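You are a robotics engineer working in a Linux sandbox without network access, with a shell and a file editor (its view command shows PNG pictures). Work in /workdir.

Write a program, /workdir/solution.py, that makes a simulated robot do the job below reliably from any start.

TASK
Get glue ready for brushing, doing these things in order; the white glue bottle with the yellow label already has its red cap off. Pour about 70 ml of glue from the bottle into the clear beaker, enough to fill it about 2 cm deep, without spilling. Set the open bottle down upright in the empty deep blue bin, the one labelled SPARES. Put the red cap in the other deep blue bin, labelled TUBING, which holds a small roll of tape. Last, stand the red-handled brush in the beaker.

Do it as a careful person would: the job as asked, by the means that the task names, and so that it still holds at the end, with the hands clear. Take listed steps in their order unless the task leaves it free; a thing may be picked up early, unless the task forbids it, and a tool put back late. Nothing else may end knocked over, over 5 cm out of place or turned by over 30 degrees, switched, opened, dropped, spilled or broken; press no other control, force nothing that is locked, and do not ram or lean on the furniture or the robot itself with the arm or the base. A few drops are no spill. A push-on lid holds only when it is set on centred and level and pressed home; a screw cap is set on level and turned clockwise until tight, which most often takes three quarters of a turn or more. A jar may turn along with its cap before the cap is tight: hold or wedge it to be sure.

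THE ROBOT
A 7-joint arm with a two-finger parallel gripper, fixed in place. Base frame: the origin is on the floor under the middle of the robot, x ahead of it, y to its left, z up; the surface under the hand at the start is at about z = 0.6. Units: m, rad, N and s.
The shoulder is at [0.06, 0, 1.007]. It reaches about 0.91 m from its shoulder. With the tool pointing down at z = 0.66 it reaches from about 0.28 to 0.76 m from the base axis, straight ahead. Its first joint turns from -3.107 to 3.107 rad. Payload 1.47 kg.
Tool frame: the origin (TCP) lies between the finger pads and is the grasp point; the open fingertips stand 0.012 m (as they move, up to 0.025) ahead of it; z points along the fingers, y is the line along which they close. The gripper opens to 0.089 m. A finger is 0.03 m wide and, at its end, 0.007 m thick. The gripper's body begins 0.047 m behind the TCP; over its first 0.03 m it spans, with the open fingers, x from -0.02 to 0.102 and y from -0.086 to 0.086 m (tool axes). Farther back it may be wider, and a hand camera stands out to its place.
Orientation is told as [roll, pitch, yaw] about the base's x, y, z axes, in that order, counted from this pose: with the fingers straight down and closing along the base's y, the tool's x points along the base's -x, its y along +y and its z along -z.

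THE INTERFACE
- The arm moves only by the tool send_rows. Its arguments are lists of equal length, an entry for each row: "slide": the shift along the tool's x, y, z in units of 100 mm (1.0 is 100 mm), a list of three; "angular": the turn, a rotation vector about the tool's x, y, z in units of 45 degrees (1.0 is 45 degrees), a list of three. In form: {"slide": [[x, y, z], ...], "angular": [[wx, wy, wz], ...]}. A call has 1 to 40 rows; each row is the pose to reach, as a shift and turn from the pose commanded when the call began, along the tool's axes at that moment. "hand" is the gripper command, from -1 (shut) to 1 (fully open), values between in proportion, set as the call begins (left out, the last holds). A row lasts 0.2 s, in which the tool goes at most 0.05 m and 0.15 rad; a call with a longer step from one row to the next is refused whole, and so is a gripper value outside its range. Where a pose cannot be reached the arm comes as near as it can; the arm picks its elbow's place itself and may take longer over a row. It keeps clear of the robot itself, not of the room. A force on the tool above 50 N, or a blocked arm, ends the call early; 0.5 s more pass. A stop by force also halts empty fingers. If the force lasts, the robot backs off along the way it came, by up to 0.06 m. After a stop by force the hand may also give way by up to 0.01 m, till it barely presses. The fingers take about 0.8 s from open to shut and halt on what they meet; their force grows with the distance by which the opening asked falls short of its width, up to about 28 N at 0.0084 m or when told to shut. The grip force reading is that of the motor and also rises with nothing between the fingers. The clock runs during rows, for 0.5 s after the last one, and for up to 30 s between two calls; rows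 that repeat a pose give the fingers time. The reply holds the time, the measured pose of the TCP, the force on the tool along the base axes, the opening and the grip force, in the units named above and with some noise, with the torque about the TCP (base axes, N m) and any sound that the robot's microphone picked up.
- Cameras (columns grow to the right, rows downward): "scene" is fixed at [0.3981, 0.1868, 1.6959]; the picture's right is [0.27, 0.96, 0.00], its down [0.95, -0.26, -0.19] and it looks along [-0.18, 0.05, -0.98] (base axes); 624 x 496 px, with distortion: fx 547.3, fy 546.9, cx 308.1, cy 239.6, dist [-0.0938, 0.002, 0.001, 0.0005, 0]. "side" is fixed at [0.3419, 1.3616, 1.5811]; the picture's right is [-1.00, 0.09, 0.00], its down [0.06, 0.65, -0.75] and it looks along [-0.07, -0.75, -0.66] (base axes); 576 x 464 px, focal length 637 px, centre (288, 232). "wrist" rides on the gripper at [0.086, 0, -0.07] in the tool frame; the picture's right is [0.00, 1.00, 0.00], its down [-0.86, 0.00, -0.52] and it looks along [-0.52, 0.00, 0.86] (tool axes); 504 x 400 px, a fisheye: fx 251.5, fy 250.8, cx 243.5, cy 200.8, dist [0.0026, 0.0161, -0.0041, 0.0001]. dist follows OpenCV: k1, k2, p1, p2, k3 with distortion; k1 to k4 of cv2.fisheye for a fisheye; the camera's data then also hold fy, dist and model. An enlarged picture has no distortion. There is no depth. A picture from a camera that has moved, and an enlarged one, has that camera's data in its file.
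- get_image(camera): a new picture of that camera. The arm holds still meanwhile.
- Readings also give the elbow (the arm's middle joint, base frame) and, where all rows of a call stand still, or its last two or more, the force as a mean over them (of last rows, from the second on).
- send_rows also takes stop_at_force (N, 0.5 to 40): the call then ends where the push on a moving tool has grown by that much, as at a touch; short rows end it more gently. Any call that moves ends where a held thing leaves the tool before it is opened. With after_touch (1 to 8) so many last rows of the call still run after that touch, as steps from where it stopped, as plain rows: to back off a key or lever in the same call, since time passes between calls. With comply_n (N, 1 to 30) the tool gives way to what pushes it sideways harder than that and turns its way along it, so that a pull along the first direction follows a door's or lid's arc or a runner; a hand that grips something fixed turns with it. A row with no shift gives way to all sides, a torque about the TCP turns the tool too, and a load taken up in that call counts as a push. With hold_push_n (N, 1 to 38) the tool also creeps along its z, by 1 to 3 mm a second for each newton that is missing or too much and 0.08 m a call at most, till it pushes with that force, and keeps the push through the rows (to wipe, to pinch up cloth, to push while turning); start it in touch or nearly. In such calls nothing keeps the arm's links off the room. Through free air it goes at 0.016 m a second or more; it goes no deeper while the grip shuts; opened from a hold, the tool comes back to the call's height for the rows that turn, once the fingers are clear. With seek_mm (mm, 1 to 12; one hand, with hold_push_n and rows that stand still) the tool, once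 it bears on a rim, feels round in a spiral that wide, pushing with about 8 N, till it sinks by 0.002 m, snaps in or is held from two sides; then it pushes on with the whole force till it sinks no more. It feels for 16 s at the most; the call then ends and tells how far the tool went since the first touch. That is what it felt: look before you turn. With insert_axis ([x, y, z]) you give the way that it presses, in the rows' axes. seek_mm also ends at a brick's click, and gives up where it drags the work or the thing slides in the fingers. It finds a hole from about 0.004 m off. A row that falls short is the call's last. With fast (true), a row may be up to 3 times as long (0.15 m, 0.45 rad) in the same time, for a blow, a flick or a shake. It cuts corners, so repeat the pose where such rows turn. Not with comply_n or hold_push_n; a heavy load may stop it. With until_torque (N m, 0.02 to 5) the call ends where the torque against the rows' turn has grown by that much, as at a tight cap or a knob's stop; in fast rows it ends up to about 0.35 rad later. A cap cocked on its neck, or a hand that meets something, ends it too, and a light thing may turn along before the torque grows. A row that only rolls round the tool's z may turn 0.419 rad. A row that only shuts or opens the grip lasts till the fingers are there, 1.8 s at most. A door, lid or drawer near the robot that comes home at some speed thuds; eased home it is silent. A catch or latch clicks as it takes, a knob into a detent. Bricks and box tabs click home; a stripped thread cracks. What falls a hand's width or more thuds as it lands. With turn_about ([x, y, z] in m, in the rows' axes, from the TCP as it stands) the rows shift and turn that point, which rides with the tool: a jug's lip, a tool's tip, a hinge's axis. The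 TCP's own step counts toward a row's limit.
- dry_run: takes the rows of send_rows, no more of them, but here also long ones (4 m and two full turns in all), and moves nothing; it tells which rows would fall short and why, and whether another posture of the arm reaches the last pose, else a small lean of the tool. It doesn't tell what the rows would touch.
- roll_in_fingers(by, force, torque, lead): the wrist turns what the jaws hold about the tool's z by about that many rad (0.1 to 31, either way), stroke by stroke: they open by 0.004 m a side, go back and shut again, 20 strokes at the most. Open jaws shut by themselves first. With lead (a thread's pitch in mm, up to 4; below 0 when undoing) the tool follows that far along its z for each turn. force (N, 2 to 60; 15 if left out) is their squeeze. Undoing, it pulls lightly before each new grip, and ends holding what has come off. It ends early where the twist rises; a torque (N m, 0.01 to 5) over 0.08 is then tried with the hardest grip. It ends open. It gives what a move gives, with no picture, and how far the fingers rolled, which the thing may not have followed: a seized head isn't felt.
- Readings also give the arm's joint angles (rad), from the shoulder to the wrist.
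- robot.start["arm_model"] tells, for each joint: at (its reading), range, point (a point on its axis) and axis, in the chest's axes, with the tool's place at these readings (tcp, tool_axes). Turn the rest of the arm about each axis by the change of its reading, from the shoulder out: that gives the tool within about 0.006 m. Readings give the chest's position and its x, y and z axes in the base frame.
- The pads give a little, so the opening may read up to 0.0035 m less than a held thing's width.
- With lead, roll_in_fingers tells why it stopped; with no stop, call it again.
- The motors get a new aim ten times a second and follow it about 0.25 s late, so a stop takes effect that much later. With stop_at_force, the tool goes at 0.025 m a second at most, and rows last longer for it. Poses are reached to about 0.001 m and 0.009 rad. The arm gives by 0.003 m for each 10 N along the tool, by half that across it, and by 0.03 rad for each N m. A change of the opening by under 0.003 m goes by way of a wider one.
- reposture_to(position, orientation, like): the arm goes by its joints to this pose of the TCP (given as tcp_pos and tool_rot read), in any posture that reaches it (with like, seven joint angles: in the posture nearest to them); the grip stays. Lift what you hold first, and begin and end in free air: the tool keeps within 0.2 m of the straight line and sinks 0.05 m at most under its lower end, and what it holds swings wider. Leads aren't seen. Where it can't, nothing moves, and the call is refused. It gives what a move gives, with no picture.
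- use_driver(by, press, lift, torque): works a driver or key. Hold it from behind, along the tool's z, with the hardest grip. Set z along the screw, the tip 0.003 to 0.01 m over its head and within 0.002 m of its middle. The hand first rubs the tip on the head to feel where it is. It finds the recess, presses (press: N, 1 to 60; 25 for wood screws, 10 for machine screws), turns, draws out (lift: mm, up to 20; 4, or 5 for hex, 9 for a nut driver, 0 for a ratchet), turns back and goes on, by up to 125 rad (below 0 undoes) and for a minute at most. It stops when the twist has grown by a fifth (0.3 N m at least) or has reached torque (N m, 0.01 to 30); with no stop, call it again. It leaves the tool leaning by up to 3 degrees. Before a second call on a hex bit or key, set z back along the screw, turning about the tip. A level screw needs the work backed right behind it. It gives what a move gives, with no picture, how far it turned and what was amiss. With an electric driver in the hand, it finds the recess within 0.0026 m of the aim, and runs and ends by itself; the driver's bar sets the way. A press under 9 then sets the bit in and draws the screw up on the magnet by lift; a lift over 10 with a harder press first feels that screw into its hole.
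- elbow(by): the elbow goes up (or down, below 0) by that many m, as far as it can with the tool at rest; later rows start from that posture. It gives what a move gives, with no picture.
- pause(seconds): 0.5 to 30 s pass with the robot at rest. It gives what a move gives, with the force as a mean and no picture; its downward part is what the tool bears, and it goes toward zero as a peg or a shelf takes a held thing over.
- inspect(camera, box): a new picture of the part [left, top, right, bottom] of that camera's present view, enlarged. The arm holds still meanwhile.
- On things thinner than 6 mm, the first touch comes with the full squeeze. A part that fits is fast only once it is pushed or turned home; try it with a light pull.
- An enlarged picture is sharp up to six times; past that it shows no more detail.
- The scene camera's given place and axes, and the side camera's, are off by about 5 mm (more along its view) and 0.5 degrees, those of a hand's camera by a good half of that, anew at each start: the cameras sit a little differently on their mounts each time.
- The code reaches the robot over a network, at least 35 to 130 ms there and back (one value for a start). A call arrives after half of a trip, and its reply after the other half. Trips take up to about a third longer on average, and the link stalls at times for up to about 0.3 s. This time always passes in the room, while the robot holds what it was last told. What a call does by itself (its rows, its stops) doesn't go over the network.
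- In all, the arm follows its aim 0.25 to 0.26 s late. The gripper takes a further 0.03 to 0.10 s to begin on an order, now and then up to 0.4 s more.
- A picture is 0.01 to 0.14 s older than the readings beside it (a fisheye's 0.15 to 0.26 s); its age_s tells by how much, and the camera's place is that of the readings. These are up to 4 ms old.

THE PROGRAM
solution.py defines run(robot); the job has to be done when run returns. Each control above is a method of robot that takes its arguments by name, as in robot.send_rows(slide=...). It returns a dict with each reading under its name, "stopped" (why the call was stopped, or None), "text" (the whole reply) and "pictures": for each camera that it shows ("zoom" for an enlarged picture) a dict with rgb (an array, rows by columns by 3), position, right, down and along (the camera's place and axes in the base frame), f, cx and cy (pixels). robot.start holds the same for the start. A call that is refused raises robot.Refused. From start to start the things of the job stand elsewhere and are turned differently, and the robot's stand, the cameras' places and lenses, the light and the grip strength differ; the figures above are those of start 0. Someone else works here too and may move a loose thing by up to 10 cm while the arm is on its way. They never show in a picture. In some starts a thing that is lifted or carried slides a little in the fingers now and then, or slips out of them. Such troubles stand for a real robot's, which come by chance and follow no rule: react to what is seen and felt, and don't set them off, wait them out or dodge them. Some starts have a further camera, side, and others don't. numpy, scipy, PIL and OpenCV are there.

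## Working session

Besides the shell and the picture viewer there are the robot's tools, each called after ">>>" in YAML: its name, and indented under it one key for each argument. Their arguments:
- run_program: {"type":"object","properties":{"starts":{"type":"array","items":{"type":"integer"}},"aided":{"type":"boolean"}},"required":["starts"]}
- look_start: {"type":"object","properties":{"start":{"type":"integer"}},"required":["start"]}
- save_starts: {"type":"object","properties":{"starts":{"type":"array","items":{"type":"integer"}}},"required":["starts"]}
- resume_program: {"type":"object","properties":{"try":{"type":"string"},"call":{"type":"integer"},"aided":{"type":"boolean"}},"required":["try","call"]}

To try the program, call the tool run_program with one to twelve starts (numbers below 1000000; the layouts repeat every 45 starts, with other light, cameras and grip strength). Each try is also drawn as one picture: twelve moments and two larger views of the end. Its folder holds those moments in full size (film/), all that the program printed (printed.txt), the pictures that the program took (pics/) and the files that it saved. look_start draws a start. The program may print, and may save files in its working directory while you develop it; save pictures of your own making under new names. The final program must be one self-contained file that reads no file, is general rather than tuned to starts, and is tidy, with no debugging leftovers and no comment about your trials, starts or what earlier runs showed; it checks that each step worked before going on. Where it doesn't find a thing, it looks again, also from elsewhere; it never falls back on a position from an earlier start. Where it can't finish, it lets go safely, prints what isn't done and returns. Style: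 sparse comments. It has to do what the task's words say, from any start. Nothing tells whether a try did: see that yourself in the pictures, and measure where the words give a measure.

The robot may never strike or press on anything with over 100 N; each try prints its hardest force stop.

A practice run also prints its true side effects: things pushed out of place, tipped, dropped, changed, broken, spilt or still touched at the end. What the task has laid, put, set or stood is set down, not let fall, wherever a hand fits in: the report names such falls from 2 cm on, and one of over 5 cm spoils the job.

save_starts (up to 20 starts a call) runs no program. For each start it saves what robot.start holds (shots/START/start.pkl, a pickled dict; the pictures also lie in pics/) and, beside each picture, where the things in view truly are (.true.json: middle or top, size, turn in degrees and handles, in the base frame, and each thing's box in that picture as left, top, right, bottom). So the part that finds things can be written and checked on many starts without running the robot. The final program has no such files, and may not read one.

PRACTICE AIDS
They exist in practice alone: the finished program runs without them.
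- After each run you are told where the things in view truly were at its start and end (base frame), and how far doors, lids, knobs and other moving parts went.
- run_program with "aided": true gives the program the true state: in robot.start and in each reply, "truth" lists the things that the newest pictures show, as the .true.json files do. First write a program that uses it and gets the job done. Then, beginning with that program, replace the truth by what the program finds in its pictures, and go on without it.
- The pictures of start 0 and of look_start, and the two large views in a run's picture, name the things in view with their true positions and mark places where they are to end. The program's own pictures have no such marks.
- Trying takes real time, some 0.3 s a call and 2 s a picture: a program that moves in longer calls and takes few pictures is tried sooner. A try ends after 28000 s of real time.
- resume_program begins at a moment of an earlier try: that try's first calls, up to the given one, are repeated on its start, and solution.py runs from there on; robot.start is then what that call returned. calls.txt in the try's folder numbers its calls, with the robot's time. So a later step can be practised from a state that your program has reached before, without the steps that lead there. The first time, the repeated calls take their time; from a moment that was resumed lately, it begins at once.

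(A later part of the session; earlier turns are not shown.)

```bash
cd /workdir; cat src/p1*; cat src/p2*
```

```text
"""Pours glue into the beaker, puts bottle and cap in their bins and stands the brush in the glue."""
from collections import Counter, namedtuple
from contextlib import suppress
from functools import lru_cache, partial
from itertools import pairwise, product

import cv2
import numpy as np
from scipy.sparse.csgraph import dijkstra
from scipy.spatial.transform import Rotation

UP = np.array([0.0, 0.0, 1.0])
TABLE_Z = 0.6
TABLE_SIZE = (0.595, 0.62)
CLUTTER_Z = TABLE_Z + 0.135
HOVER_Z = CLUTTER_Z + 0.04

# Fixed furniture in the table's frame (origin at its near right corner): x0, x1, y0, y1, top.
BENCH = (0.485, 1.5, 0.297, 1.5, 0.752)
RACK = (-0.6, 0.43, 0.665, 0.78, 0.93)
WALL = (-2.0, 2.0, -1.0, -0.205, 3.0)
# The robot's own stand, in the base frame.
STAND = (-0.137, 0.165, -0.125, 0.225, 0.742)
POLE = (-0.1, 0.18)

BOTTLE_R, BOTTLE_H, NECK_R = 0.026, 0.132, 0.011
BOTTLE_PROFILE = [(0.0, BOTTLE_R), (0.1, BOTTLE_R), (0.117, NECK_R), (BOTTLE_H, NECK_R)]
BEAKER_R, BEAKER_H = 0.0355, 0.095
CAP_R, CAP_H = 0.014, 0.016
BIN_L, BIN_W, BIN_H, BIN_FRONT_H, BIN_WALL = 0.235, 0.15, 0.125, 0.06, 0.004
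BIN_FLOOR_Z = TABLE_Z + 0.004
BINS = ("spares", "tubing")
TAPE_R, TAPE_H = 0.031, 0.023
TRAY_L, TRAY_W, TRAY_H = 0.245, 0.11, 0.075

# The brush's x runs from its middle toward the bristles: x and half width.
BRUSH_OUTLINE = np.array([(-0.083, 0.002), (-0.078, 0.008), (-0.06, 0.0115), (-0.045, 0.0105),
                          (-0.03, 0.008), (-0.02, 0.0075), (-0.01, 0.012), (0.0, 0.0155),
                          (0.013, 0.018), (0.083, 0.0195)])
BRUSH_TIP, BRUSH_H = 0.083, 0.012

CAMERAS = ("scene", "wrist")
GRIP_RANGES = {"bottle": (0.045, 0.056), "cap": (0.011, 0.033), "brush": (0.011, 0.042)}
BOTTLE_RELEASE, CAP_RELEASE, BRUSH_RELEASE = 0.066, 0.036, 0.05
# Spots of the table's frame to look at, and from which side.
VIEWPOINTS = [(0.25, 0.45, 0.6), (0.27, 0.42, 1.6), (0.33, 0.17, 0.0), (0.45, 0.17, 0.0), (0.2, 0.17, -1.2),
              (0.3, 0.2, 1.6), (0.17, 0.45, 0.0), (0.35, 0.45, 0.2)]
POUR_ML, NEWTON_PER_ML, ML_PER_DEGREE = 70.0, 0.0101, 8.0
FIRST_TILT, LAST_TILT = 91.5, 101.0
CARRY_TILT = np.radians(58)
ATTEMPTS = 12

OPEN_GAP = 0.0886
FINGERS_DOWN = np.diag([-1.0, 1.0, -1.0])
# The hand camera in the tool frame: its right, down and along, and its place.
CAMERA = np.array([[0, -0.856, -0.517, 0.086], [1, 0, 0, 0], [0, -0.517, 0.856, -0.07], [0, 0, 0, 1]])


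class Failure(Exception):
    """A step that cannot be finished."""


class Setback(Failure):
    """Something went wrong that a fresh attempt may mend."""


class NoWay(Setback):
    """The arm cannot get there without coming too near something."""


def turn(axis, angle):
    return Rotation.from_rotvec(np.multiply.outer(angle, axis)).as_matrix()


def turn_z(angle):
    return turn(UP, angle)


def heading(angle):
    return np.stack([np.cos(angle), np.sin(angle), np.zeros_like(angle)], -1)


def wrap(angle):
    return (angle + np.pi) % (2 * np.pi) - np.pi


def rotation_vector(matrix):
    return Rotation.from_matrix(matrix).as_rotvec()


def frame(position, rotation=np.eye(3)):
    pose = np.zeros(np.shape(position)[:-1] + (4, 4))
    pose[..., :3, :3], pose[..., :3, 3], pose[..., 3, 3] = rotation, position, 1.0
    return pose


def standing(place, z=TABLE_Z):
    return frame([place[0], place[1], z], turn_z(place[2]))


def all_round(place, z=TABLE_Z):
    yaws = np.radians(np.arange(0, 360, 10))
    return frame(np.tile([place[0], place[1], z], (len(yaws), 1)), turn_z(yaws))


def raised(pose, height):
    return frame(UP * height) @ pose


def carry(pose, points):
    return points @ np.swapaxes(pose[..., :3, :3], -1, -2) + pose[..., None, :3, 3]


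def tool_axes(azimuth, lean, camera_ahead=False):
    """Fingers leaning from straight down toward the azimuth."""
    return turn_z(azimuth) @ turn([0, -1, 0], lean) @ FINGERS_DOWN @ turn_z(np.pi * camera_ahead)


def circle(radius, z, count):
    return radius * heading(np.arange(count) * 2 * np.pi / count) + UP * z


def grid(*axes):
    return np.stack(np.meshgrid(*axes, indexing="ij"), -1).reshape(-1, len(axes))


def segment(a, b, step):
    return np.linspace(a, b, int(np.ceil(np.linalg.norm(np.subtract(b, a)) / step)) + 1)


def spheres(points, radius):
    points = np.atleast_2d(points)
    return np.column_stack([points, np.broadcast_to(radius, len(points))])


def fingertip_z(gap):
    return 0.012 + 0.055 * (np.cos(np.arcsin((gap / 2 - 0.0088) / 0.055)) - 0.7644)


@lru_cache(maxsize=None)
def hand_parts(gap):
    """Convex parts of the hand in the tool frame, each as two facing quadrilaterals."""
    def slab(profile, half_x, side):
        return np.array([[(s * half_x, side * y, z) for y, z in profile] for s in (-1, 1)])

    def block(profile, half_y):
        return np.array([[(x, s * half_y, z) for x, z in profile] for s in (-1, 1)])

    def section(half_x, half_y, z):
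        return [(half_x, half_y, z), (-half_x, half_y, z), (-half_x, -half_y, z), (half_x, -half_y, z)]

    inner, tip = gap / 2, fingertip_z(gap)
    swing = 0.7008 - np.arcsin((inner - 0.0088) / 0.055)
    pivot = np.array([0.035, -0.0907])
    knuckle = pivot + turn_z(swing)[:2, :2] @ [0.0505, 0.0215]
    joint = (inner + 0.031, tip - 0.057)
    parts = []
    for side in (-1, 1):
        pad = [(inner, tip), (inner + 0.008, tip), (inner + 0.017, tip - 0.04), (inner, tip - 0.04)]
        link = [(inner + 0.017, tip - 0.037), joint, knuckle, (0.02, -0.075)]
        parts += [slab(pad, 0.015, side), slab(link, 0.009, side)]
    parts.append(np.array([section(0.02, 0.05, -0.047), section(0.037, 0.046, -0.15)]))
    parts.append(block([(-0.058, -0.08), (-0.03, -0.08), (-0.03, -0.122), (-0.058, -0.122)], 0.015))
    parts.append(block([(0.07, -0.086), (0.094, -0.062), (0.107, -0.084), (0.082, -0.101)], 0.014))
    return parts


@lru_cache(maxsize=None)
def hand_spheres(gap):
    edges = []
    for near, far in hand_parts(gap):
        for k in range(4):
            for a, b in (near[k], near[k - 1]), (far[k], far[k - 1]), (near[k], far[k]):
                edges.append(segment(a, b, 0.013))
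    edges = np.unique(np.vstack(edges).round(4), axis=0)
    return np.vstack([spheres(edges, 0.0),
                      spheres(grid([0.0], [-0.03, -0.01, 0.01, 0.03], [-0.067, -0.09]), 0.02),
                      spheres(grid([0.0], [0.0], np.arange(-0.255, -0.12, 0.025)), 0.04),
                      spheres(segment((0.035, 0, -0.125), (0.08, 0, -0.09), 0.01), 0.006),
                      spheres((0.0, 0.045, -0.165), 0.012), spheres((0.0, -0.045, -0.165), 0.012)])


def bottle_spheres():
    heights = np.array([0.0, 0.02, 0.04, 0.06, 0.08, 0.1, 0.117, BOTTLE_H])
    radii = np.interp(heights, *zip(*BOTTLE_PROFILE))
    return spheres(np.vstack([circle(r, z, 12) for r, z in zip(radii, heights)]), 0.0)


def brush_half_width(x):
    return np.interp(x, *BRUSH_OUTLINE.T)


def brush_spheres():
    points = grid(np.linspace(-BRUSH_TIP, BRUSH_TIP, 18), [-1.0, 1.0], [0.001, BRUSH_H - 0.001])
    points[:, 1] *= brush_half_width(points[:, 0])
    return spheres(points, 0.0)


SHAPES = {"bottle": bottle_spheres(), "brush": brush_spheres(),
          "cap": spheres(np.vstack([circle(CAP_R, z, 8) for z in (0.0, CAP_H)]), 0.0)}


class Arm:
    """Kinematics for whole batches of postures."""

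    def __init__(self, start):
        model = start["arm_model"]
        chest = frame(start["chest position"], np.transpose(start["chest axes"]))
        self.reference = np.array(model["at"])
        self.low, self.high = np.transpose(model["range"])
        self.points = carry(chest, np.array(model["point"]))
        axes = np.array(model["axis"]) @ chest[:3, :3].T
        self.axes = axes / np.linalg.norm(axes, axis=1, keepdims=True)
        self.cross = np.array([np.cross(np.eye(3), axis) for axis in self.axes])
        self.tool = chest @ frame(model["tcp"], Rotation.from_matrix(np.transpose(model["tool_axes"])).as_matrix())
        self.shoulder = self.points[0]

    def forward(self, q):
        """Tool poses, joint positions and joint axes."""
        change = np.atleast_2d(q) - self.reference
        count = len(change)
        sine, versine = np.sin(change)[..., None, None], 1 - np.cos(change)[..., None, None]
        link = np.tile(np.eye(4), (count, 1, 1))
        points, axes = np.zeros((2, count, 7, 3))
        for j, cross in enumerate(self.cross):
            rotation = link[:, :3, :3]
            points[:, j] = rotation @ self.points[j] + link[:, :3, 3]
            axes[:, j] = rotation @ self.axes[j]
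            link[:, :3, :3] = rotation @ (np.eye(3) + sine[:, j] * cross + versine[:, j] * (cross @ cross))
            link[:, :3, 3] = points[:, j] - link[:, :3, :3] @ self.points[j]
        return link @ self.tool, points, axes

    def solve(self, poses, q, steps):
        """Least joint motion from q to the poses, as the controller goes; also the error left."""
        q = np.array(q, ndmin=2)
        for _ in range(steps):
            tool, points, axes = self.forward(q)
            twist = rotation_vector(poses[..., :3, :3] @ np.swapaxes(tool[:, :3, :3], 1, 2))
            error = np.hstack([poses[..., :3, 3] - tool[:, :3, 3], 0.3 * twist])
            columns = np.concatenate([np.cross(axes, tool[:, None, :3, 3] - points), 0.3 * axes], 2)
            gram = np.swapaxes(columns, 1, 2) @ columns + 2e-5 * np.eye(6)
            step = (columns @ np.linalg.solve(gram, error[..., None]))[..., 0]
            q += step / np.maximum(1.0, np.abs(step).max(1, keepdims=True) / 0.4)
        return q, np.linalg.norm(error, axis=1)

    def postures(self, poses):
        """Elbow-up postures for each pose, with the index of the pose that each one reaches."""
        options = grid(np.arange(len(poses)), [-0.7, 0.0, 0.7], [-1.0, 1.0])
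        index, swivel, flip = options[:, 0].astype(int), options[:, 1], options[:, 2]
        poses = poses[index]
        wrist = poses[:, :3, 3] - 0.247 * poses[:, :3, 2] - self.shoulder
        reach = np.clip(np.linalg.norm(wrist, axis=1) - 0.04, 0.25, 0.62)
        bend = 2 * np.arccos(reach / 0.65)
        q = np.zeros((len(poses), 7))
        q[:, 0] = np.arctan2(wrist[:, 1], wrist[:, 0]) - 0.7 * swivel
        q[:, 1] = np.arccos(wrist[:, 2] / np.linalg.norm(wrist, axis=1)) - 0.55 * bend - 0.18
        q[:, 2], q[:, 3] = swivel, bend + 0.4
        tool, _, axes = self.forward(q)
        forearm = np.stack([np.cross(axes[:, 5], axes[:, 4]), axes[:, 5], axes[:, 4]], -1)
        needed = np.swapaxes(forearm, 1, 2) @ poses[:, :3, :3] @ np.swapaxes(tool[:, :3, :3], 1, 2) @ forearm
        q[:, 4] = np.arctan2(flip * needed[:, 1, 2], flip * needed[:, 0, 2])
        q[:, 5] = flip * np.arccos(np.clip(needed[:, 2, 2], -1, 1))
        q[:, 6] = np.arctan2(flip * needed[:, 2, 1], -flip * needed[:, 2, 0])
        q, error = self.solve(poses, q, 14)
        q = wrap(q)
        good = (error < 5e-4) & (self.slack(q) > 0)
        return q[good], index[good]

    def slack(self, q):
        """Angle left to joint ends, to a stretched elbow and to the arm folding onto itself."""
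        low = np.maximum(self.low + 0.08, [-3.0, -0.9, -1.7, 0.6, -3.0, -1.5, -3.0])
        high = np.minimum(self.high - 0.08, [3.0, 1.9, 1.7, 2.85, 3.0, 2.2, 3.0])
        return np.minimum(q - low, high - q).min(-1)

    def links(self, q):
        """Spheres round the upper arm (the first three), the forearm and the wrist."""
        _, points, axes = self.forward(q)
        shoulder, elbow, wrist = points[:, 1], points[:, 3], points[:, 5]
        centres = [(shoulder + elbow) / 2, elbow - 0.04 * axes[:, 3], elbow + 0.04 * axes[:, 3]]
        centres += [wrist - back * axes[:, 4] for back in (0.28, 0.21, 0.14, 0.07)]
        centres += [wrist + side * axes[:, 5] for side in (-0.04, 0.0, 0.04)]
        radii = [0.085, 0.075, 0.075, 0.065, 0.07, 0.075, 0.07, 0.052, 0.055, 0.052]
        return np.stack(centres, 1), np.array(radii)


def ramp(value, zero, one):
    return np.clip((value - zero) / (one - zero), 0, 1)


def colour_cast(picture):
    red, green, blue = np.log(picture["rgb"].reshape(-1, 3) + 8.0).T
    neutral = (np.abs(red - green) < 0.25) & (np.abs(blue - green) < 0.25) & (green > 4.2)
    return np.median((red - green)[neutral]), np.median((blue - green)[neutral])


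def edge_directions(image):
    """Cosine and sine of twice the direction of the edges, fading where they are no stronger than the grain."""
    dx, dy = (cv2.Sobel(image, cv2.CV_32F, *order) / 8 for order in ((1, 0), (0, 1)))
    xx, yy, xy = (cv2.GaussianBlur((a * b).mean(2), (0, 0), 0.8) for a, b in ((dx, dx), (dy, dy), (dx, dy)))
    total = xx + yy + 4 * np.percentile(xx + yy, 35) + 1.5e-4
    return (yy - xx) / total, -2 * xy / total


class View:
    """A picture as colour layers that are sampled at points in space; hidden points give NaN."""

    def __init__(self, picture, cast):
        self.position = np.asarray(picture["position"])
        self.axes = np.array([picture[key] for key in ("right", "down", "along")])
        self.focal = np.array([picture["f"], picture.get("fy", picture["f"])])
        self.centre = np.array([picture["cx"], picture["cy"]])
        self.dist = picture.get("dist")
        self.fisheye = picture.get("model") == "fisheye"
        log = np.log(cv2.GaussianBlur(picture["rgb"].astype(np.float32), (0, 0), 0.6) + 8)
        grey = log.mean(2)
        warm = log[..., 0] - log[..., 1] - cast[0]
        cool = log[..., 2] - log[..., 1] - cast[1]
        blue = ramp(-warm, 0.03, 0.1) * ramp(cool, 0.12, 0.24) * ramp(cool + 1.2 * warm, 0.36, 0.26)
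        reddish = ramp(cool - 0.15 * warm, 0.12, 0.04) * ramp(cool + 0.3 * np.minimum(warm, 0.8), -0.14, -0.05)
        layers = {"grey": grey, "blue": blue,
                  "rim": grey - 0.5 * (1 - blue) * np.maximum(grey - 3.8, 0) * 2,
                  "red": ramp(warm, 0.25, 0.6) * reddish, "pink": ramp(warm, 0.07, 0.25) * reddish,
                  "violet": ramp(cool, 0.3, 0.45) * ramp(cool + 1.2 * warm, 0.35, 0.5) * ramp(warm, 0.4, 0.3),
                  "yellow": ramp(-cool, 0.25, 0.5) * ramp(warm, 0.4, 0.3),
                  "white": ramp(np.abs(warm), 0.25, 0.15) * ramp(cool, 0.24, 0.14) * ramp(cool, -0.35, -0.25),
                  "wood": ramp(-cool, 0.06, 0.14) * ramp(warm, 0.35, 0.25)}
        layers["edge_cos"], layers["edge_sin"] = edge_directions(log)
        self.layers = {name: layer.astype(np.float32) for name, layer in layers.items()}
        self.size = np.array(grey.shape[::-1])
        if self.fisheye:
            rows, columns = np.indices(grey.shape)
            self._blank(np.hypot(columns - self.centre[0], rows - self.centre[1]) > 1.05 * self.focal[0])

    def _blank(self, mask):
        for layer in self.layers.values():
            layer[mask] = np.nan

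    def hide(self, solids):
        """Blanks what lies behind convex solids, each given by its corner points."""
        mask = np.zeros(self.size[::-1], np.uint8)
        for corners in solids:
            ahead = corners[(corners - self.position) @ self.axes[2] > 0.005]
< truncated lines 343-425 >
....max())


def find(score, places, steps, count=1, rough=None):
    """The best place and its score, refined from the most promising of the places."""
    starts = best_of(rough or score, places, count, 0.006) if len(places) else []
    return max((climb(score, start, steps, 3) for start in starts), key=second, default=(None, 0.0))


def best_of(score, places, count=1, apart=0.03):
    """The highest scoring places that lie apart from each other."""
    scores = np.concatenate([score(part) for part in np.array_split(places, len(places) // 4000 + 1)])
    found = []
    while len(found) < count and np.isfinite(scores).any():
        found.append(places[np.nanargmax(scores)])
        scores[np.linalg.norm(places[:, :2] - found[-1][:2], axis=1) < apart] = np.nan
    return found


def coloured(view, layer, places, z):
    return places[view.sample(layer, at(places, UP[None] * z))[:, 0] > 0.4]


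def turned(places, step):
    yaws = np.radians(np.arange(0, 360, step))
    return np.column_stack([np.repeat(places[:, :2], len(yaws), 0), np.tile(yaws, len(places))])


def sideways(view, points):
    """Two axes square to the line of sight to each point."""
    sight = points - view.position
    sight /= np.linalg.norm(sight, axis=-1, keepdims=True)
    first = np.cross(view.axes[1], sight)
    first /= np.linalg.norm(first, axis=-1, keepdims=True)
    return np.stack([first, np.cross(sight, first)], -2)


def find_cap(view, area):
    def around(places, layer, probes):
        middles = at(places, UP[None] * CAP_H / 2)
        return view.sample(layer, middles + probes[:, :2] @ sideways(view, middles[:, 0]))

    def score(places):
        blur = view.pixel_size(at(places, np.zeros((1, 3))).mean((0, 1)))
        inside = around(places, "red", np.vstack([circle(0.003, 0, 4), circle(0.007, 0, 12)]))
        outside = around(places, "pink", np.vstack([circle(radius + 1.5 * blur, 0, 32) for radius in (0.019, 0.026)]))
        return seen_mean(inside, 1.0) - 6 * seen_mean(outside)

    place, quality = find(score, coloured(view, "red", area(0.003), CAP_H / 2), (0.002, 0.002, 0))
    disc = grid(*[np.arange(-0.028, 0.0285, 0.001)] * 2, [CAP_H / 2])
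    disc = disc[np.hypot(disc[:, 0], disc[:, 1]) < 0.028]
    for _ in range(2 if quality > 0.3 else 0):
        weight = np.nan_to_num(view.sample("red", at(place[None], disc))[0])
        place[:2] += weight @ disc[:, :2] / max(weight.sum(), 1)
    return place, quality


def brush_score(view, locate):
    """How well the picture shows the brush, where locate(points) takes points of its frame into space."""
    along = np.linspace(-0.076, 0.01, 16)

    def edges(margin):
        return np.vstack([np.column_stack([along, side * (brush_half_width(along) + margin), 0.008 + 0 * along])
                          for side in (-1, 1)])

    inside = np.vstack([edges(-0.003), grid(along, [0.0], [0.008]), grid([0.0105], [-0.01, -0.004, 0.004, 0.01], [0.01])])
    outside = np.vstack([edges(0.004), grid([-0.087], [-0.004, 0, 0.004], [0.007]),
                         grid([0.0165], [-0.012, -0.004, 0.004, 0.012], [0.011])])
    bristles, beside = (view.sample("grey", locate(grid([0.048, 0.062, 0.076], [-y, y], [0.008]))) for y in (0.01, 0.032))
    red = seen_mean(view.sample("pink", locate(inside)), 0.7) - seen_mean(view.sample("red", locate(outside)))
    return red + 0.2 * seen_mean(2 * ramp(beside - bristles, 0.1, 0.5) - 1)


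def find_brush(view, area):
    places = turned(area(0.005), 6)
    places = places[view.sample("pink", at(places, grid([-0.065, -0.04, 0.0], [0.0], [0.008]))).sum(-1) > 1.5]
    return find(lambda part: brush_score(view, lambda points: at(part, points)), places, (0.002, 0.002, 0.04))


def flanks(view, places, radius, low, high, count):
    """How well the edges follow the two sides of upright cylinders, and how far the view shows them at all."""
    sides = [np.linspace((0.1 * radius, side * radius, low), (0.1 * radius, side * radius, high), count + 1)
             for side in (-1, 1)]
    slant = (np.linalg.norm(view.position[:2] - places[:, :2], axis=1) - radius) / np.abs(view.position[2] - TABLE_Z)
    return seen_mean(np.hstack([view.follows(at(places, side)) for side in sides])), ramp(slant, 0.1, 0.3)


def find_bottle(view, area):
    band = np.vstack([arc(BOTTLE_R, z, 4, 0.9) for z in (0.03, 0.045, 0.06, 0.076)])
    shoulder, hole = circle(0.019, 0.108, 12), circle(0.005, BOTTLE_H, 6)

    def score(places):
        places = view.facing(places)
        sides, slant = flanks(view, places, BOTTLE_R, 0.02, 0.095, 5)
        mouth = seen_mean(view.follows(at(places, arc(NECK_R - 0.001, BOTTLE_H, 16))))
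        top = seen_mean(view.follows(at(places, arc(BOTTLE_R, 0.1, 20))))
        label = seen_mean(view.sample("yellow", at(places, band)), 0.5)
        white = seen_mean(view.sample("white", at(places, np.vstack([shoulder, hole]))))
        outer, inner = (seen_mean(view.sample("grey", at(places, probes)), 0.01) for probes in (shoulder, hole))
        shape = 0.4 * mouth + 0.6 * (1 - slant) * top + slant * (0.2 * sides + 0.4 * label)
        return white * shape * ramp(outer - inner, -0.2, 0.15)

    return find(score, coloured(view, "white", area(0.0025), 0.108), (0.001, 0.001, 0), 4)


def find_beaker(view, area):
    spots = area(0.003)
    least = np.clip(0.8 * view.share(at(spots, circle(BEAKER_R, BEAKER_H, 16))).max(initial=0), 0.12, 0.5)

    def rim(places, count=14):
        return seen_mean(view.follows(at(places, arc(BEAKER_R - 0.0005, BEAKER_H - 0.001, count))), least)

    def darkness(places):
        ring = at(places, circle(BEAKER_R - 0.001, BEAKER_H - 0.001, 48))
        across = np.cross(np.roll(ring, 1, 1) - np.roll(ring, -1, 1), ring - view.position)
        across *= max(0.003, 1.7 * view.pixel_size(ring.mean((0, 1)))) / np.linalg.norm(across, axis=-1, keepdims=True)
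        peak, step = line_contrast(view, "grey", ring, across)
        return seen_mean(np.tanh(np.maximum(-peak - 0.7 * step, 0) / 0.1), least)

    def score(places):
        return 0.5 * rim(places, 48) + 0.5 * darkness(places)

    return find(score, spots, (0.001, 0.001, 0), 12, rim if least > 0.3 else None)


def bin_outline(margin, step):
    """Points round a bin (its low front toward +x) at the height of the walls' tops, and the way across them."""
    x, y = BIN_L / 2 + margin, BIN_W / 2 + margin
    walls = [((-x + 0.008, y, BIN_H), (x - 0.003, y, BIN_H), (0, 1, 0)),
             ((-x + 0.008, -y, BIN_H), (x - 0.003, -y, BIN_H), (0, 1, 0)),
             ((-x, 0.008 - y, BIN_H), (-x, y - 0.008, BIN_H), (1, 0, 0)),
             ((x, 0.015 - y, BIN_FRONT_H), (x, y - 0.015, BIN_FRONT_H), (1, 0, 0))]
    lines = [segment(a, b, step) for a, b, _ in walls]
    return np.vstack(lines), np.vstack([np.tile(wall[2], (len(line), 1)) for wall, line in zip(walls, lines)])


BIN_INSIDE, BIN_OUTSIDE = bin_outline(-0.008, 0.035)[0], bin_outline(0.009, 0.035)[0]
BIN_TOPS, BIN_ACROSS = bin_outline(-0.0015, 0.01)
BIN_FOOT = np.vstack([segment(a, b, 0.02) for a, b in pairwise([(1, 1, 1), (-1, 1, 1), (-1, -1, 1), (1, -1, 1), (1, 1, 1)]
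                                                               * np.array([BIN_L / 2 - 0.002, BIN_W / 2 - 0.002, 0.003]))])


def bin_bulk(view, places, least=0.85):
    def solid(outline):
        foot = outline * [1, 1, 0] + 0.004 * UP
        return np.fmin(view.sample("blue", at(places, outline)), view.sample("blue", at(places, foot)))

    return seen_mean(solid(BIN_INSIDE), least) - 0.5 * seen_mean(solid(BIN_OUTSIDE))


def bin_edges(view, places, least=0.85):
    points = at(places, BIN_TOPS)
    spread = max(0.003, 1.6 * view.pixel_size(points.mean((0, 1))))
    across = spread * (at(places, BIN_ACROSS) - at(places, np.zeros((1, 3))))
    peak, step = line_contrast(view, "rim", points, across)
    return seen_mean(np.tanh(np.maximum(peak - 0.5 * step, 0) / 0.12) * view.sample("blue", points), least)


def bin_score(view, places, least=0.85):
    return np.minimum(2 * bin_edges(view, places, least), 1.3 * bin_bulk(view, places, least))


def find_bins(view, area, count=3):
    def fit(places):
        return bin_edges(view, places) + 0.5 * bin_bulk(view, places) + 0.5 * seen_mean(view.follows(at(places, BIN_FOOT)))

    bulk = partial(bin_bulk, view)
    places = coloured(view, "blue", coloured(view, "blue", area(0.01), 0.004), 0.07)
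    steps = np.arange(-0.012, 0.0125, 0.002)
    offsets = grid(steps, steps, np.radians(np.add.outer([0, 180], np.arange(-6, 6.5, 1.5)).ravel()))
    found = []
    for rough in best_of(bulk, turned(places, 6), count, 0.1) if len(places) else []:
        place = find(fit, climb(bulk, rough, (0.005, 0.005, 0.05), 2)[0] + offsets, (0.001, 0.001, 0.012))[0]
        found.append((place, float(bin_score(view, place[None])[0])))
    return sorted(found, key=second, reverse=True)


def find_bin(view, area):
    return max(find_bins(view, area, 1), key=second, default=(None, 0.0))


def find_tape(view, bin_place):
    """The roll's cardboard core, a pale ring on the blue floor of a bin."""
    def score(places):
        core, inside, outside = (view.sample("blue", at(places, circle(radius, TAPE_H, 24)))
                                 for radius in (0.018, 0.011, 0.026))
        return seen_mean(np.fmax(inside, outside) - core, 0.5)

    floor = grid(np.arange(-0.085, 0.086, 0.002), np.arange(-0.042, 0.043, 0.002), [0.0])
    places = at(bin_place[None], floor)[0] * [1, 1, 0]
    return climb(score, best_of(score, places)[0], (0.001, 0.001, 0), 1)


def find_named_bin(view, area, name):
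    """The bin that holds the tape is the one for tubing."""
    return next(((place, score) for place, score in find_bins(view, area)
                 if (find_tape(view, place)[1] > 0.7) == (name == "tubing")), (None, 0.0))


def find_tray(view, area):
    probes = grid(np.linspace(-0.48, 0.48, 21) * TRAY_L, np.linspace(-0.46, 0.46, 11) * TRAY_W, [0.8 * TRAY_H])

    def score(places):
        return 6 * seen_mean(view.sample("violet", at(places, probes)), 1.0)

    places = coloured(view, "violet", area(0.015), 0.8 * TRAY_H)
    if not len(places):
        return None, 0.0
    return climb(score, best_of(score, turned(places, 15))[0], (0.015, 0.015, 0.1))


def find_table(views, shoulder, bins):
    """The near right corner and heading of the table, from its edges and those of the bench over it."""
    length, width = TABLE_SIZE
    x, y, top = BENCH[0], BENCH[2], BENCH[4] - TABLE_Z
    sides = [((0, 0.01, 0), (0, width, 0), (1, 0, 0)), ((0.01, 0, 0), (length, 0, 0), (0, 1, 0)),
             ((length, 0.01, 0), (length, y - 0.04, 0), (-1, 0, 0)),
             ((x, y, top), (x, y + 0.3, top), (1, 0, 0)), ((x, y, top), (x + 0.2, y, top), (0, 1, 0))]
    lines = [segment(a, b, 0.04) for a, b, _ in sides]
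    edge = np.vstack(lines)
    across = np.vstack([np.tile(side[2], (len(line), 1)) for side, line in zip(sides, lines)])
    bench = grid([x + 0.05, x + 0.15], [y + 0.03, y + 0.12, y + 0.25], [top])

    def score(places, spread):
        total = 0.0
        for view in views:
            inside, outside = (view.sample("grey", at(places, edge + side * spread * across)) for side in (1, -1))
            total = total + seen_mean(np.tanh(np.abs(inside - outside) / 0.2), 0.8)
            total = total + 0.3 * seen_mean(view.sample("wood", at(places, bench)))
        return total / len(views)

    middle = np.mean([place[:2] for place in bins], 0)
    bearing = np.arctan2(*(middle - shoulder[:2])[::-1])
    places = grid(np.arange(-0.3, -0.06, 0.01), np.arange(-0.58, -0.3, 0.01), bearing - np.radians(np.arange(5, 70, 2)))
    places[:, :2] = middle + (turn_z(places[:, 2])[:, :2, :2] @ places[:, :2, None])[..., 0]
    starts = best_of(lambda part: score(part, 0.012), places, 6, 0.02)
    return max((climb(lambda part: score(part, 0.005), start, (0.005, 0.005, 0.015), 3) for start in starts),
               key=second)


def slid(grasp, slides):
    """A held thing in the tool frame after a shift along the tool's axes and a turn between the pads."""
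    slides = np.atleast_2d(slides)
    return frame(slides[:, :3], turn([0, 1, 0], slides[:, 3])) @ np.linalg.inv(grasp)


def held_bottle_score(view, poses):
    mouth = [arc(radius, BOTTLE_H, 28) for radius in (NECK_R, NECK_R - 0.002)]
    body = [arc(BOTTLE_R, z, 6, 0.6) for z in (0.002, 0.083, 0.1)]
    label, plain = (view.sample("yellow", carry(poses, np.vstack([arc(BOTTLE_R, z, 4, 0.3) for z in heights])))
                    for heights in ((0.03, 0.06, 0.08), (0.088, 0.1)))
    edges = [seen_mean(view.follows(carry(poses, curve))) for curve in mouth + body]
    return np.dot([0.4, 0.3, 0.1, 0.1, 0.1], edges) + 0.2 * (seen_mean(label) - seen_mean(plain))


def held_brush_score(view, poses):
    def strip(layer, xs, half_width=0.012, z=0.011):
        return seen_mean(view.sample(layer, carry(poses, grid(xs, np.linspace(-1, 1, 7) * half_width, [z]))), 0.01)

    end = strip("pink", [-0.081, -0.078], 0.003, 0.003) - strip("pink", [-0.086, -0.089], 0.003, 0.003)
    neck = strip("pink", [0.01, 0.005, -0.002]) - strip("pink", [0.016, 0.021, 0.028])
    root = strip("grey", [0.037, 0.032, 0.026]) - strip("grey", [0.043, 0.05, 0.06])
    return 0.3 * end + 0.5 * neck + 0.4 * np.tanh(root)


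def find_slide(view, tool, name, grasp, last=None):
    """How the held bottle or brush has slid since the last look.

    The first look, before lifting, gives the shift that is only due to the camera's seat."""
    look = held_bottle_score if name == "bottle" else held_brush_score
    steps = np.array([0.001, 0.001, 0.002, 0.04 if name == "bottle" else 0.02])
    if last is None:
        last, counts, margin = np.zeros(4), (9, 7, 4, 0) if name == "bottle" else (4, 4, 0, 0), 0.0
    else:
        counts, margin = (12, 0, 6, 6) if name == "bottle" else (8, 0, 0, 20), 0.06

    def score(slides):
        return look(view, tool @ slid(grasp, slides)) - np.linalg.norm((slides - last) * [8, 8, 8, 0.3], axis=1)

    slides = last + steps * grid(*[np.arange(-count, count + 1) for count in counts])
    slide, quality = find(score, slides, steps / 2 * np.sign(counts))
    return slide if quality > score(last[None])[0] + margin else last


def leaning(beaker, lean, foot):
    """The brush with its bristles on the beaker's bottom, so far off the middle, in every direction."""
    axes = turn([0, 1, 0], np.pi / 2 + lean)
    return all_round(beaker) @ frame([foot, 0, 0.005] - axes @ [BRUSH_TIP, 0, BRUSH_H / 2], axes)


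def shows_handle(view, beaker):
    """Whether the red handle rises out of the beaker."""
    poses = np.concatenate([leaning(beaker, lean, foot) for lean, foot in grid([0.25, 0.35, 0.42, 0.49], [-0.02, -0.012])])
    handle, beyond = (view.sample("pink", carry(poses, grid(xs, [0.0], [BRUSH_H / 2])))
                      for xs in (np.linspace(-0.078, 0.005, 12), [-0.1, -0.11]))
    return (seen_mean(handle, 0.8) - seen_mean(beyond)).max() > 0.75
```

```bash
cd /workdir; sed -n 55,145p src/p2_see.py; cat src/p3*
```

```text
        """Blanks what lies behind convex solids, each given by its corner points."""
        mask = np.zeros(self.size[::-1], np.uint8)
        for corners in solids:
            ahead = corners[(corners - self.position) @ self.axes[2] > 0.005]
            if len(ahead) > 2:
                pixels = np.clip(self.project(ahead), -5000, 5000).round().astype(np.int32)
                cv2.fillConvexPoly(mask, cv2.convexHull(pixels), 1)
        self._blank(cv2.dilate(mask, np.ones((9, 9), np.uint8)) > 0)

    def project(self, points):
        local = (points - self.position) @ self.axes.T
        depth = local[..., 2]
        off_axis = np.hypot(local[..., 0], local[..., 1]) + 1e-9
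        if self.fisheye:
            angle = np.arctan2(off_axis, depth)
            radius = angle * np.polyval([*self.dist[::-1], 1.0], angle * angle)
        else:
            radius = off_axis / np.maximum(depth, 1e-3)
            if self.dist is not None:
                radius = radius * np.polyval([self.dist[1], self.dist[0], 1.0], np.minimum(radius * radius, 1.5))
        return local[..., :2] * (radius / off_axis)[..., None] * self.focal + self.centre

    def sample(self, layer, points):
        return self._read(layer, self.project(points))

    def _read(self, layer, pixels):
        count = pixels.size // 2
        rows = np.resize(pixels.astype(np.float32), (count // 1024 + 1, 1024, 2))
        values = cv2.remap(self.layers[layer], rows, None, cv2.INTER_LINEAR, borderValue=np.nan)
        return values.ravel()[:count].reshape(pixels.shape[:-1])

    def follows(self, curves):
        """How well the picture's edges follow each piece of the curves, from -1 to 1."""
        pixels = self.project(curves)
        middles, steps = (pixels[..., 1:, :] + pixels[..., :-1, :]) / 2, np.diff(pixels, axis=-2)
        dx, dy = steps[..., 0], steps[..., 1]
        return ((self._read("edge_cos", middles) * (dx * dx - dy * dy) + self._read("edge_sin", middles) * 2 * dx * dy)
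                / (dx * dx + dy * dy + 1e-9))

    def facing(self, places):
        away = self.position[:2] - places[:, :2]
        return np.column_stack([places[:, :2], np.arctan2(away[:, 1], away[:, 0]), places[:, 3:]])

    def share(self, points):
        return np.isfinite(self.sample("grey", points)).mean(-1)

    def pixel_size(self, point):
        return np.linalg.norm(point - self.position) / self.focal[0]


def at(places, points):
    """Points of a thing's own frame at each of the places: x, y, yaw and, if given, height over the table."""
    x, y, yaw, *lift = places.T[..., None]
    cos, sin = np.cos(yaw), np.sin(yaw)
    return np.stack([x + cos * points[:, 0] - sin * points[:, 1], y + sin * points[:, 0] + cos * points[:, 1],
                     TABLE_Z + points[:, 2] + sum(lift, 0 * x)], -1)


def seen_mean(values, least=0.6):
    """Mean over the visible probes; it fades where fewer than the share `least` are visible."""
    visible = np.isfinite(values).sum(-1)
    return np.nansum(values, -1) / np.maximum(visible, least * values.shape[-1])


def line_contrast(view, layer, points, across):
    """How much brighter lines are than their two sides, and half the difference between the sides."""
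    middle, left, right = (view.sample(layer, points + side * across) for side in (0, -1, 1))
    return middle - (left + right) / 2, np.abs(left - right) / 2


def arc(radius, z, count, half_angle=np.pi, middle=0.0):
    """A polygon whose sides touch the circle."""
    return radius / np.cos(half_angle / count) * heading(middle + np.linspace(-half_angle, half_angle, count + 1)) + UP * z


def second(pair):
    return pair[1]


def climb(score, place, steps, rounds=4):
    """Best place near the given one, on ever finer grids."""
    offsets = grid(*[step * np.arange(-2, 3) if step else [0.0] for step in np.append(steps, [0])[:len(place)]])
    for shrink in 0.5 ** np.arange(rounds):
        places = place + shrink * offsets
        scores = score(places)
        place = places[scores >= scores.max() - 1e-3].mean(0)
    return place, float(scores.max())


def find(score, places, steps, count=1, rough=None):
    """The best place and its score, refined from the most promising of the places."""

def prism(place, x0, x1, y0, y1, top, radius=0.0):
    """An upright block with rounded corners, given in the frame of a place."""
    middle = carry(standing(place), np.array([[(x0 + x1) / 2, (y0 + y1) / 2, 0.0]]))[0]
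    return (*middle[:2], np.cos(place[2]), np.sin(place[2]), (x1 - x0) / 2, (y1 - y0) / 2, radius, top)


def post(place, radius, top):
    return prism((place[0], place[1], 0.0), 0, 0, 0, 0, top, radius)


def prisms_of(name, place):
    if name in BINS:
        x, y, top = BIN_L / 2, BIN_W / 2, TABLE_Z + BIN_H
        return [prism(place, -x, x, y - BIN_WALL, y, top), prism(place, -x, x, -y, BIN_WALL - y, top),
                prism(place, -x, 2 * BIN_WALL - x, -y, y, top),
                prism(place, x - BIN_WALL, x, -y, y, TABLE_Z + BIN_FRONT_H)]
    if name == "brush":
        return [prism(place, -BRUSH_TIP, BRUSH_TIP, -0.019, 0.019, TABLE_Z + BRUSH_H)]
    if name == "tray":
        return [prism(place, -TRAY_L / 2, TRAY_L / 2, -TRAY_W / 2, TRAY_W / 2, TABLE_Z + TRAY_H, 0.008)]
    sizes = {"bottle": [(BOTTLE_R, 0.112), (NECK_R, BOTTLE_H)], "beaker": [(BEAKER_R, BEAKER_H)],
             "cap": [(CAP_R, CAP_H)], "tape": [(TAPE_R, TAPE_H)]}
    return [post(place, radius, TABLE_Z + height) for radius, height in sizes[name]]


def distances(prisms, centres, radii):
    """Least signed distance from each set of spheres to each prism."""
    def signed(a, b):
        return np.sqrt(np.maximum(a, 0) ** 2 + np.maximum(b, 0) ** 2) + np.minimum(np.maximum(a, b), 0)

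    x, y, z = np.ascontiguousarray(np.moveaxis(centres, -1, 0), np.float32)
    radii = np.asarray(radii, np.float32)
    least = []
    for x0, y0, cos, sin, half_x, half_y, radius, top in np.array(prisms, np.float32):
        dx, dy = x - x0, y - y0
        beside = signed(np.abs(cos * dx + sin * dy) - half_x, np.abs(cos * dy - sin * dx) - half_y) - radius
        least.append((signed(beside, z - top) - radii).min(-1))
    return np.stack(least, -1)


def hovering(poses, body):
    """The poses lifted until the body is well over everything on the table."""
    lowest = (carry(poses, body[:, :3])[..., 2] - body[:, 3]).min(-1)
    lifted = poses.copy()
    lifted[..., 2, 3] += np.maximum(HOVER_Z - lowest, 0)
    return lifted


def descents(poses, body):
    return np.linspace(hovering(poses, body), poses, 5, axis=1)


class Planner:
    """Rates paths of the tool among the things on the table and finds routes above them."""

    def __init__(self, arm, table, places):
        self.arm, self.table = arm, table
        self.furniture = [prism(table, *box) for box in (BENCH, RACK, WALL)]
        self.furniture += [prism((0, 0, 0), *STAND), post(POLE, 0.04, 3.0)]
        self.column = [post(arm.shoulder, 0.085, arm.shoulder[2] + 0.08)]
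        self.things = [part for name, place in places.items() for part in prisms_of(name, place)]

    def _hand_gaps(self, obstacles, poses, body):
        bulk = hand_spheres(OPEN_GAP)[hand_spheres(OPEN_GAP)[:, 2] < -0.04]
        over_table = (carry(poses, bulk[:, :3])[..., 2] - bulk[:, 3]).min(-1) - TABLE_Z
        return np.column_stack([distances(obstacles + self.column, carry(poses, body[:, :3]), body[:, 3]), over_table])

    def _arm_gaps(self, obstacles, q, body):
        centres, radii = self.arm.links(q)
        over_table = (centres[..., 2] - radii).min(-1) - TABLE_Z
        hand = carry(self.arm.forward(q)[0], body[::7, :3])
        to_hand = np.linalg.norm(hand[:, :, None] - centres[:, None, :4], axis=-1) - radii[:4] - body[::7, 3:]
        return np.column_stack([distances(obstacles, centres, radii), over_table, to_hand.min((1, 2)),
                                distances(self.column, centres[:, 5:], radii[5:])])

    def rate(self, paths, body, penalty=0.0):
        """Safe ways along the paths, best first: cost, index of the path and posture at its start."""
        obstacles = self.furniture + self.things
        wrists = paths[..., :3, 3] - 0.247 * paths[..., :3, 2] - self.arm.shoulder
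        index = np.flatnonzero(np.linalg.norm(wrists, axis=-1).max(1) < 0.75)
        gaps = self._hand_gaps(obstacles, paths[index, -1], body)
        index = index[gaps.min(1) > 0.004]
        if not len(index):
            return []
        gaps = np.min([self._hand_gaps(obstacles, paths[index, k], body) for k in range(paths.shape[1])], 0)
        cost = np.full(len(paths), np.inf)
        cost[index] = np.where(gaps.min(1) > 0.004, np.exp(-gaps / 0.008).sum(1), np.inf)
        cost += penalty
        index = np.flatnonzero(np.isfinite(cost))
        if not len(index):
            return []
        first, which = self.arm.postures(paths[index, 0])
        index, q = index[which], first
        cost, strain = cost[index], np.zeros(len(index))
        for k in range(paths.shape[1] if len(index) else 0):
            before = q
            q, error = self.arm.solve(paths[index, k], q, 4)
            gaps, slack = self._arm_gaps(obstacles, q, body), self.arm.slack(q)
            here = 0.5 * np.exp(-gaps / 0.02).sum(1) + np.exp(-slack.clip(0) / 0.08) + np.abs(q - before).max(1) ** 2
            strain = np.maximum(strain, np.where((error < 5e-4) & (slack > 0) & (gaps.min(1) > 0.005), here, np.inf))
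        cost = cost + strain + 0.03 * np.abs(first[:, 2])
        return [(cost[k], index[k], first[k]) for k in np.argsort(cost) if np.isfinite(cost[k])]

    def route(self, start, ways, body, upright=None):
        """The best of the rated ways that can be got to, and the postures to pass on the way there.

        `upright` is an axis of the tool frame that has to stay up."""
        obstacles = self.furniture + [prism(self.table, 0, TABLE_SIZE[0], 0, TABLE_SIZE[1], CLUTTER_Z)]

        def gaps(q):
            tool = self.arm.forward(q)[0]
            tilt = np.arccos((tool[:, 2, :3] @ upright).clip(-1, 1)) if upright is not None else np.zeros(len(q))
            return np.column_stack([self._hand_gaps(obstacles, tool, body), self._arm_gaps(obstacles, q, body),
                                    CARRY_TILT - tilt])

        @lru_cache(maxsize=None)
        def free(a, b):
            along = gaps(segment(nodes[a], nodes[b], 0.07))
            return (along > np.minimum(along[[0, -1]].min(0) - 0.003, 0.02)).all()

        goals = []
        for way in ways[:600]:
            if len(goals) < 30 and all(np.abs(way[2] - other[2]).max() > 0.3 for other in goals):
                goals.append(way)
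        if not goals:
            return None, []
        costs, indices, postures = map(np.array, zip(*goals))
        vias = self._vias(self.arm.forward([start, start, start, *postures[:3]])[0])
        nodes = np.vstack([start, postures, vias[gaps(vias).min(1) > 0.025]])
        length = np.linalg.norm(nodes[:, None] - nodes, axis=-1)
        weight = 0.03 + 0.025 * length + 0.004 * length ** 2
        for _ in range(400):
            total, parent = dijkstra(weight, indices=0, return_predecessors=True)
            chain = [1 + int(np.argmin(total[1:len(costs) + 1] + costs))]
            if not np.isfinite(total[chain[0]]):
                break
            while chain[0]:
                chain.insert(0, parent[chain[0]])
            blocked = next((edge for edge in zip(chain, chain[1:]) if not free(*edge)), None)
            if blocked is None:
                return indices[chain[-1] - 1], nodes[chain[1:]]
            weight[blocked] = np.inf
        return None, []

    def _vias(self, ends, count=70):
        random = np.random.default_rng(0)
        poses = ends[random.integers(len(ends), size=count)]
        poses[:, :3, :3] = turn_z(random.normal(0, 1.2, count)) @ poses[:, :3, :3]
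        spots = random.uniform((0.15, 0.1, 0.25), (0.42, 0.4, 0.42), (count, 3))
        poses[:, :3, 3] = carry(standing(self.table), spots)
        return self.arm.postures(poses)[0]


def bottle_grasp(lean):
    """The tool in the bottle's frame, with the camera on the side of its x and the palm clear of the mouth."""
    return frame((-0.008, 0, np.interp(lean, [0.3, 0.55], [0.092, 0.085])), tool_axes(0.0, lean, camera_ahead=True))


def low_grasp(x, axes, gap):
    """The tool with its fingertips just off the table, centred on a point of a flat thing."""
    tips = grid([-0.015, 0.015], [-gap / 2 - 0.006, gap / 2 + 0.006], [fingertip_z(gap)]) @ axes.T
    contact = (tips[tips[:, 2] < tips[:, 2].min() + 0.012].mean(0) + tips.mean(0)) / 2
    return frame((x - contact[0], -contact[1], 0.002 - tips[:, 2].min()), axes)


def brush_grasps():
    """Grasps that suit standing the brush up, others that only serve to bring it nearer, and their awkwardness."""
    direct = [low_grasp(-0.058, tool_axes(0.0, lean), 0.022) for lean in np.radians([8, 16, 24, 32])]
    options = grid([-0.058, 0.027], [0, np.pi], np.radians([0, -15, 15, -30, 30]), np.radians([0, 15, 30, 45]))
    awkward = [low_grasp(x, tool_axes(side + skew, lean, True), 2 * brush_half_width(x)) for x, side, skew, lean in options]
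    return np.array(direct), np.array(awkward), 0.8 * np.abs(options[:, 2]) + 0.2 * options[:, 3] + 0.1 * (options[:, 0] > 0)


def by_the_handle(grasp):
    """Whether the brush is held at its handle's end with the camera behind it."""
    return grasp[0, 0] < 0 and grasp[0, 3] < 0


def bin_spots(place, reach_x, reach_y):
    spots = grid(np.linspace(-reach_x, reach_x, 7), np.linspace(-reach_y, reach_y, 7))
    return standing(place, BIN_FLOOR_Z) @ np.concatenate([all_round(spot, 0.0) for spot in spots])


# Where the bottle points, how it is rolled about its axis, and how much higher than needed it is held.
POUR_STANCES = grid(np.radians(np.arange(0, 360, 15)), np.radians([0, -35, 35, -70, 70]), [0.0, 0.02, 0.045, 0.075])


def pouring(beaker, stances, tilt):
    """The bottle with its lip over the beaker's middle and its side clear of the rim."""
    azimuth, roll, extra_height = np.atleast_2d(stances).T
    axes = turn_z(azimuth) @ turn([0, 1, 0], tilt)
    height = TABLE_Z + BEAKER_H + (0.034 + 0.033 * np.cos(tilt)) / np.sin(tilt) + extra_height
    lip = [beaker[0], beaker[1], 0] + np.outer(height, UP) - 0.003 * heading(azimuth)
    return frame(lip - axes @ [NECK_R - 0.002, 0, BOTTLE_H], axes @ turn_z(roll))


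def pour_paths(beaker, grasp, body):
    paths = np.stack([pouring(beaker, POUR_STANCES, tilt) for tilt in np.radians([40, 52, 64, 76, 88, LAST_TILT])], 1) @ grasp
    return np.concatenate([hovering(paths[:, :1], body), paths], 1)


def pour_penalties(grasp):
    """A low pour without roll is best, and one in which the hand camera keeps the rim in view."""
    cameras = pouring((0, 0), POUR_STANCES, np.radians(72)) @ grasp @ CAMERA
    x, y, z = np.moveaxis(carry(np.linalg.inv(cameras), circle(BEAKER_R, TABLE_Z + BEAKER_H, 12)), -1, 0)
    scale = np.arctan2(np.hypot(x, y), z) / np.hypot(x, y)
    unseen = ((np.abs(x * scale) > 0.93) | (np.abs(y * scale) > 0.76)).mean(1)
    return 0.15 * np.abs(POUR_STANCES[:, 1]) + 6 * POUR_STANCES[:, 2] + 0.7 * unseen


def dipped(beaker):
    return np.concatenate([leaning(beaker, side * np.radians(14), -side * 0.009) for side in (-1, 1)])


def handy_spots(table):
    spots = grid(np.arange(0.12, 0.41, 0.055), np.arange(0.05, 0.34, 0.045), np.radians(np.arange(0, 360, 30)))
    tips = at(spots, np.array([[-BRUSH_TIP, 0, 0], [BRUSH_TIP, 0, 0]]))
    return standing(table) @ np.array([standing(spot, 0.0) for spot in spots[tips[..., 1].min(1) > 0.025]])


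def viewpoints(table, x, y, azimuth):
    """Poses from which the hand camera looks at a spot of the table from about the azimuth given."""
    spot = carry(standing(table), np.array([[x, y, 0.0]]))[0]
    poses = []
    for swing, lean in product([0.0, -0.4, 0.4, -0.8, 0.8], [0.0, -0.15]):
        axes = tool_axes(table[2] + azimuth + swing, lean)
        poses.append(frame(spot - axes @ carry(CAMERA, np.array([[0, -0.06, 0.42]]))[0], axes))
    return np.array(poses)[:, None]


def body_with(name, grasp, opening):
    shape = SHAPES[name]
    return np.vstack([hand_spheres(opening), spheres(carry(np.linalg.inv(grasp), shape[:, :3]), shape[:, 3])])
```

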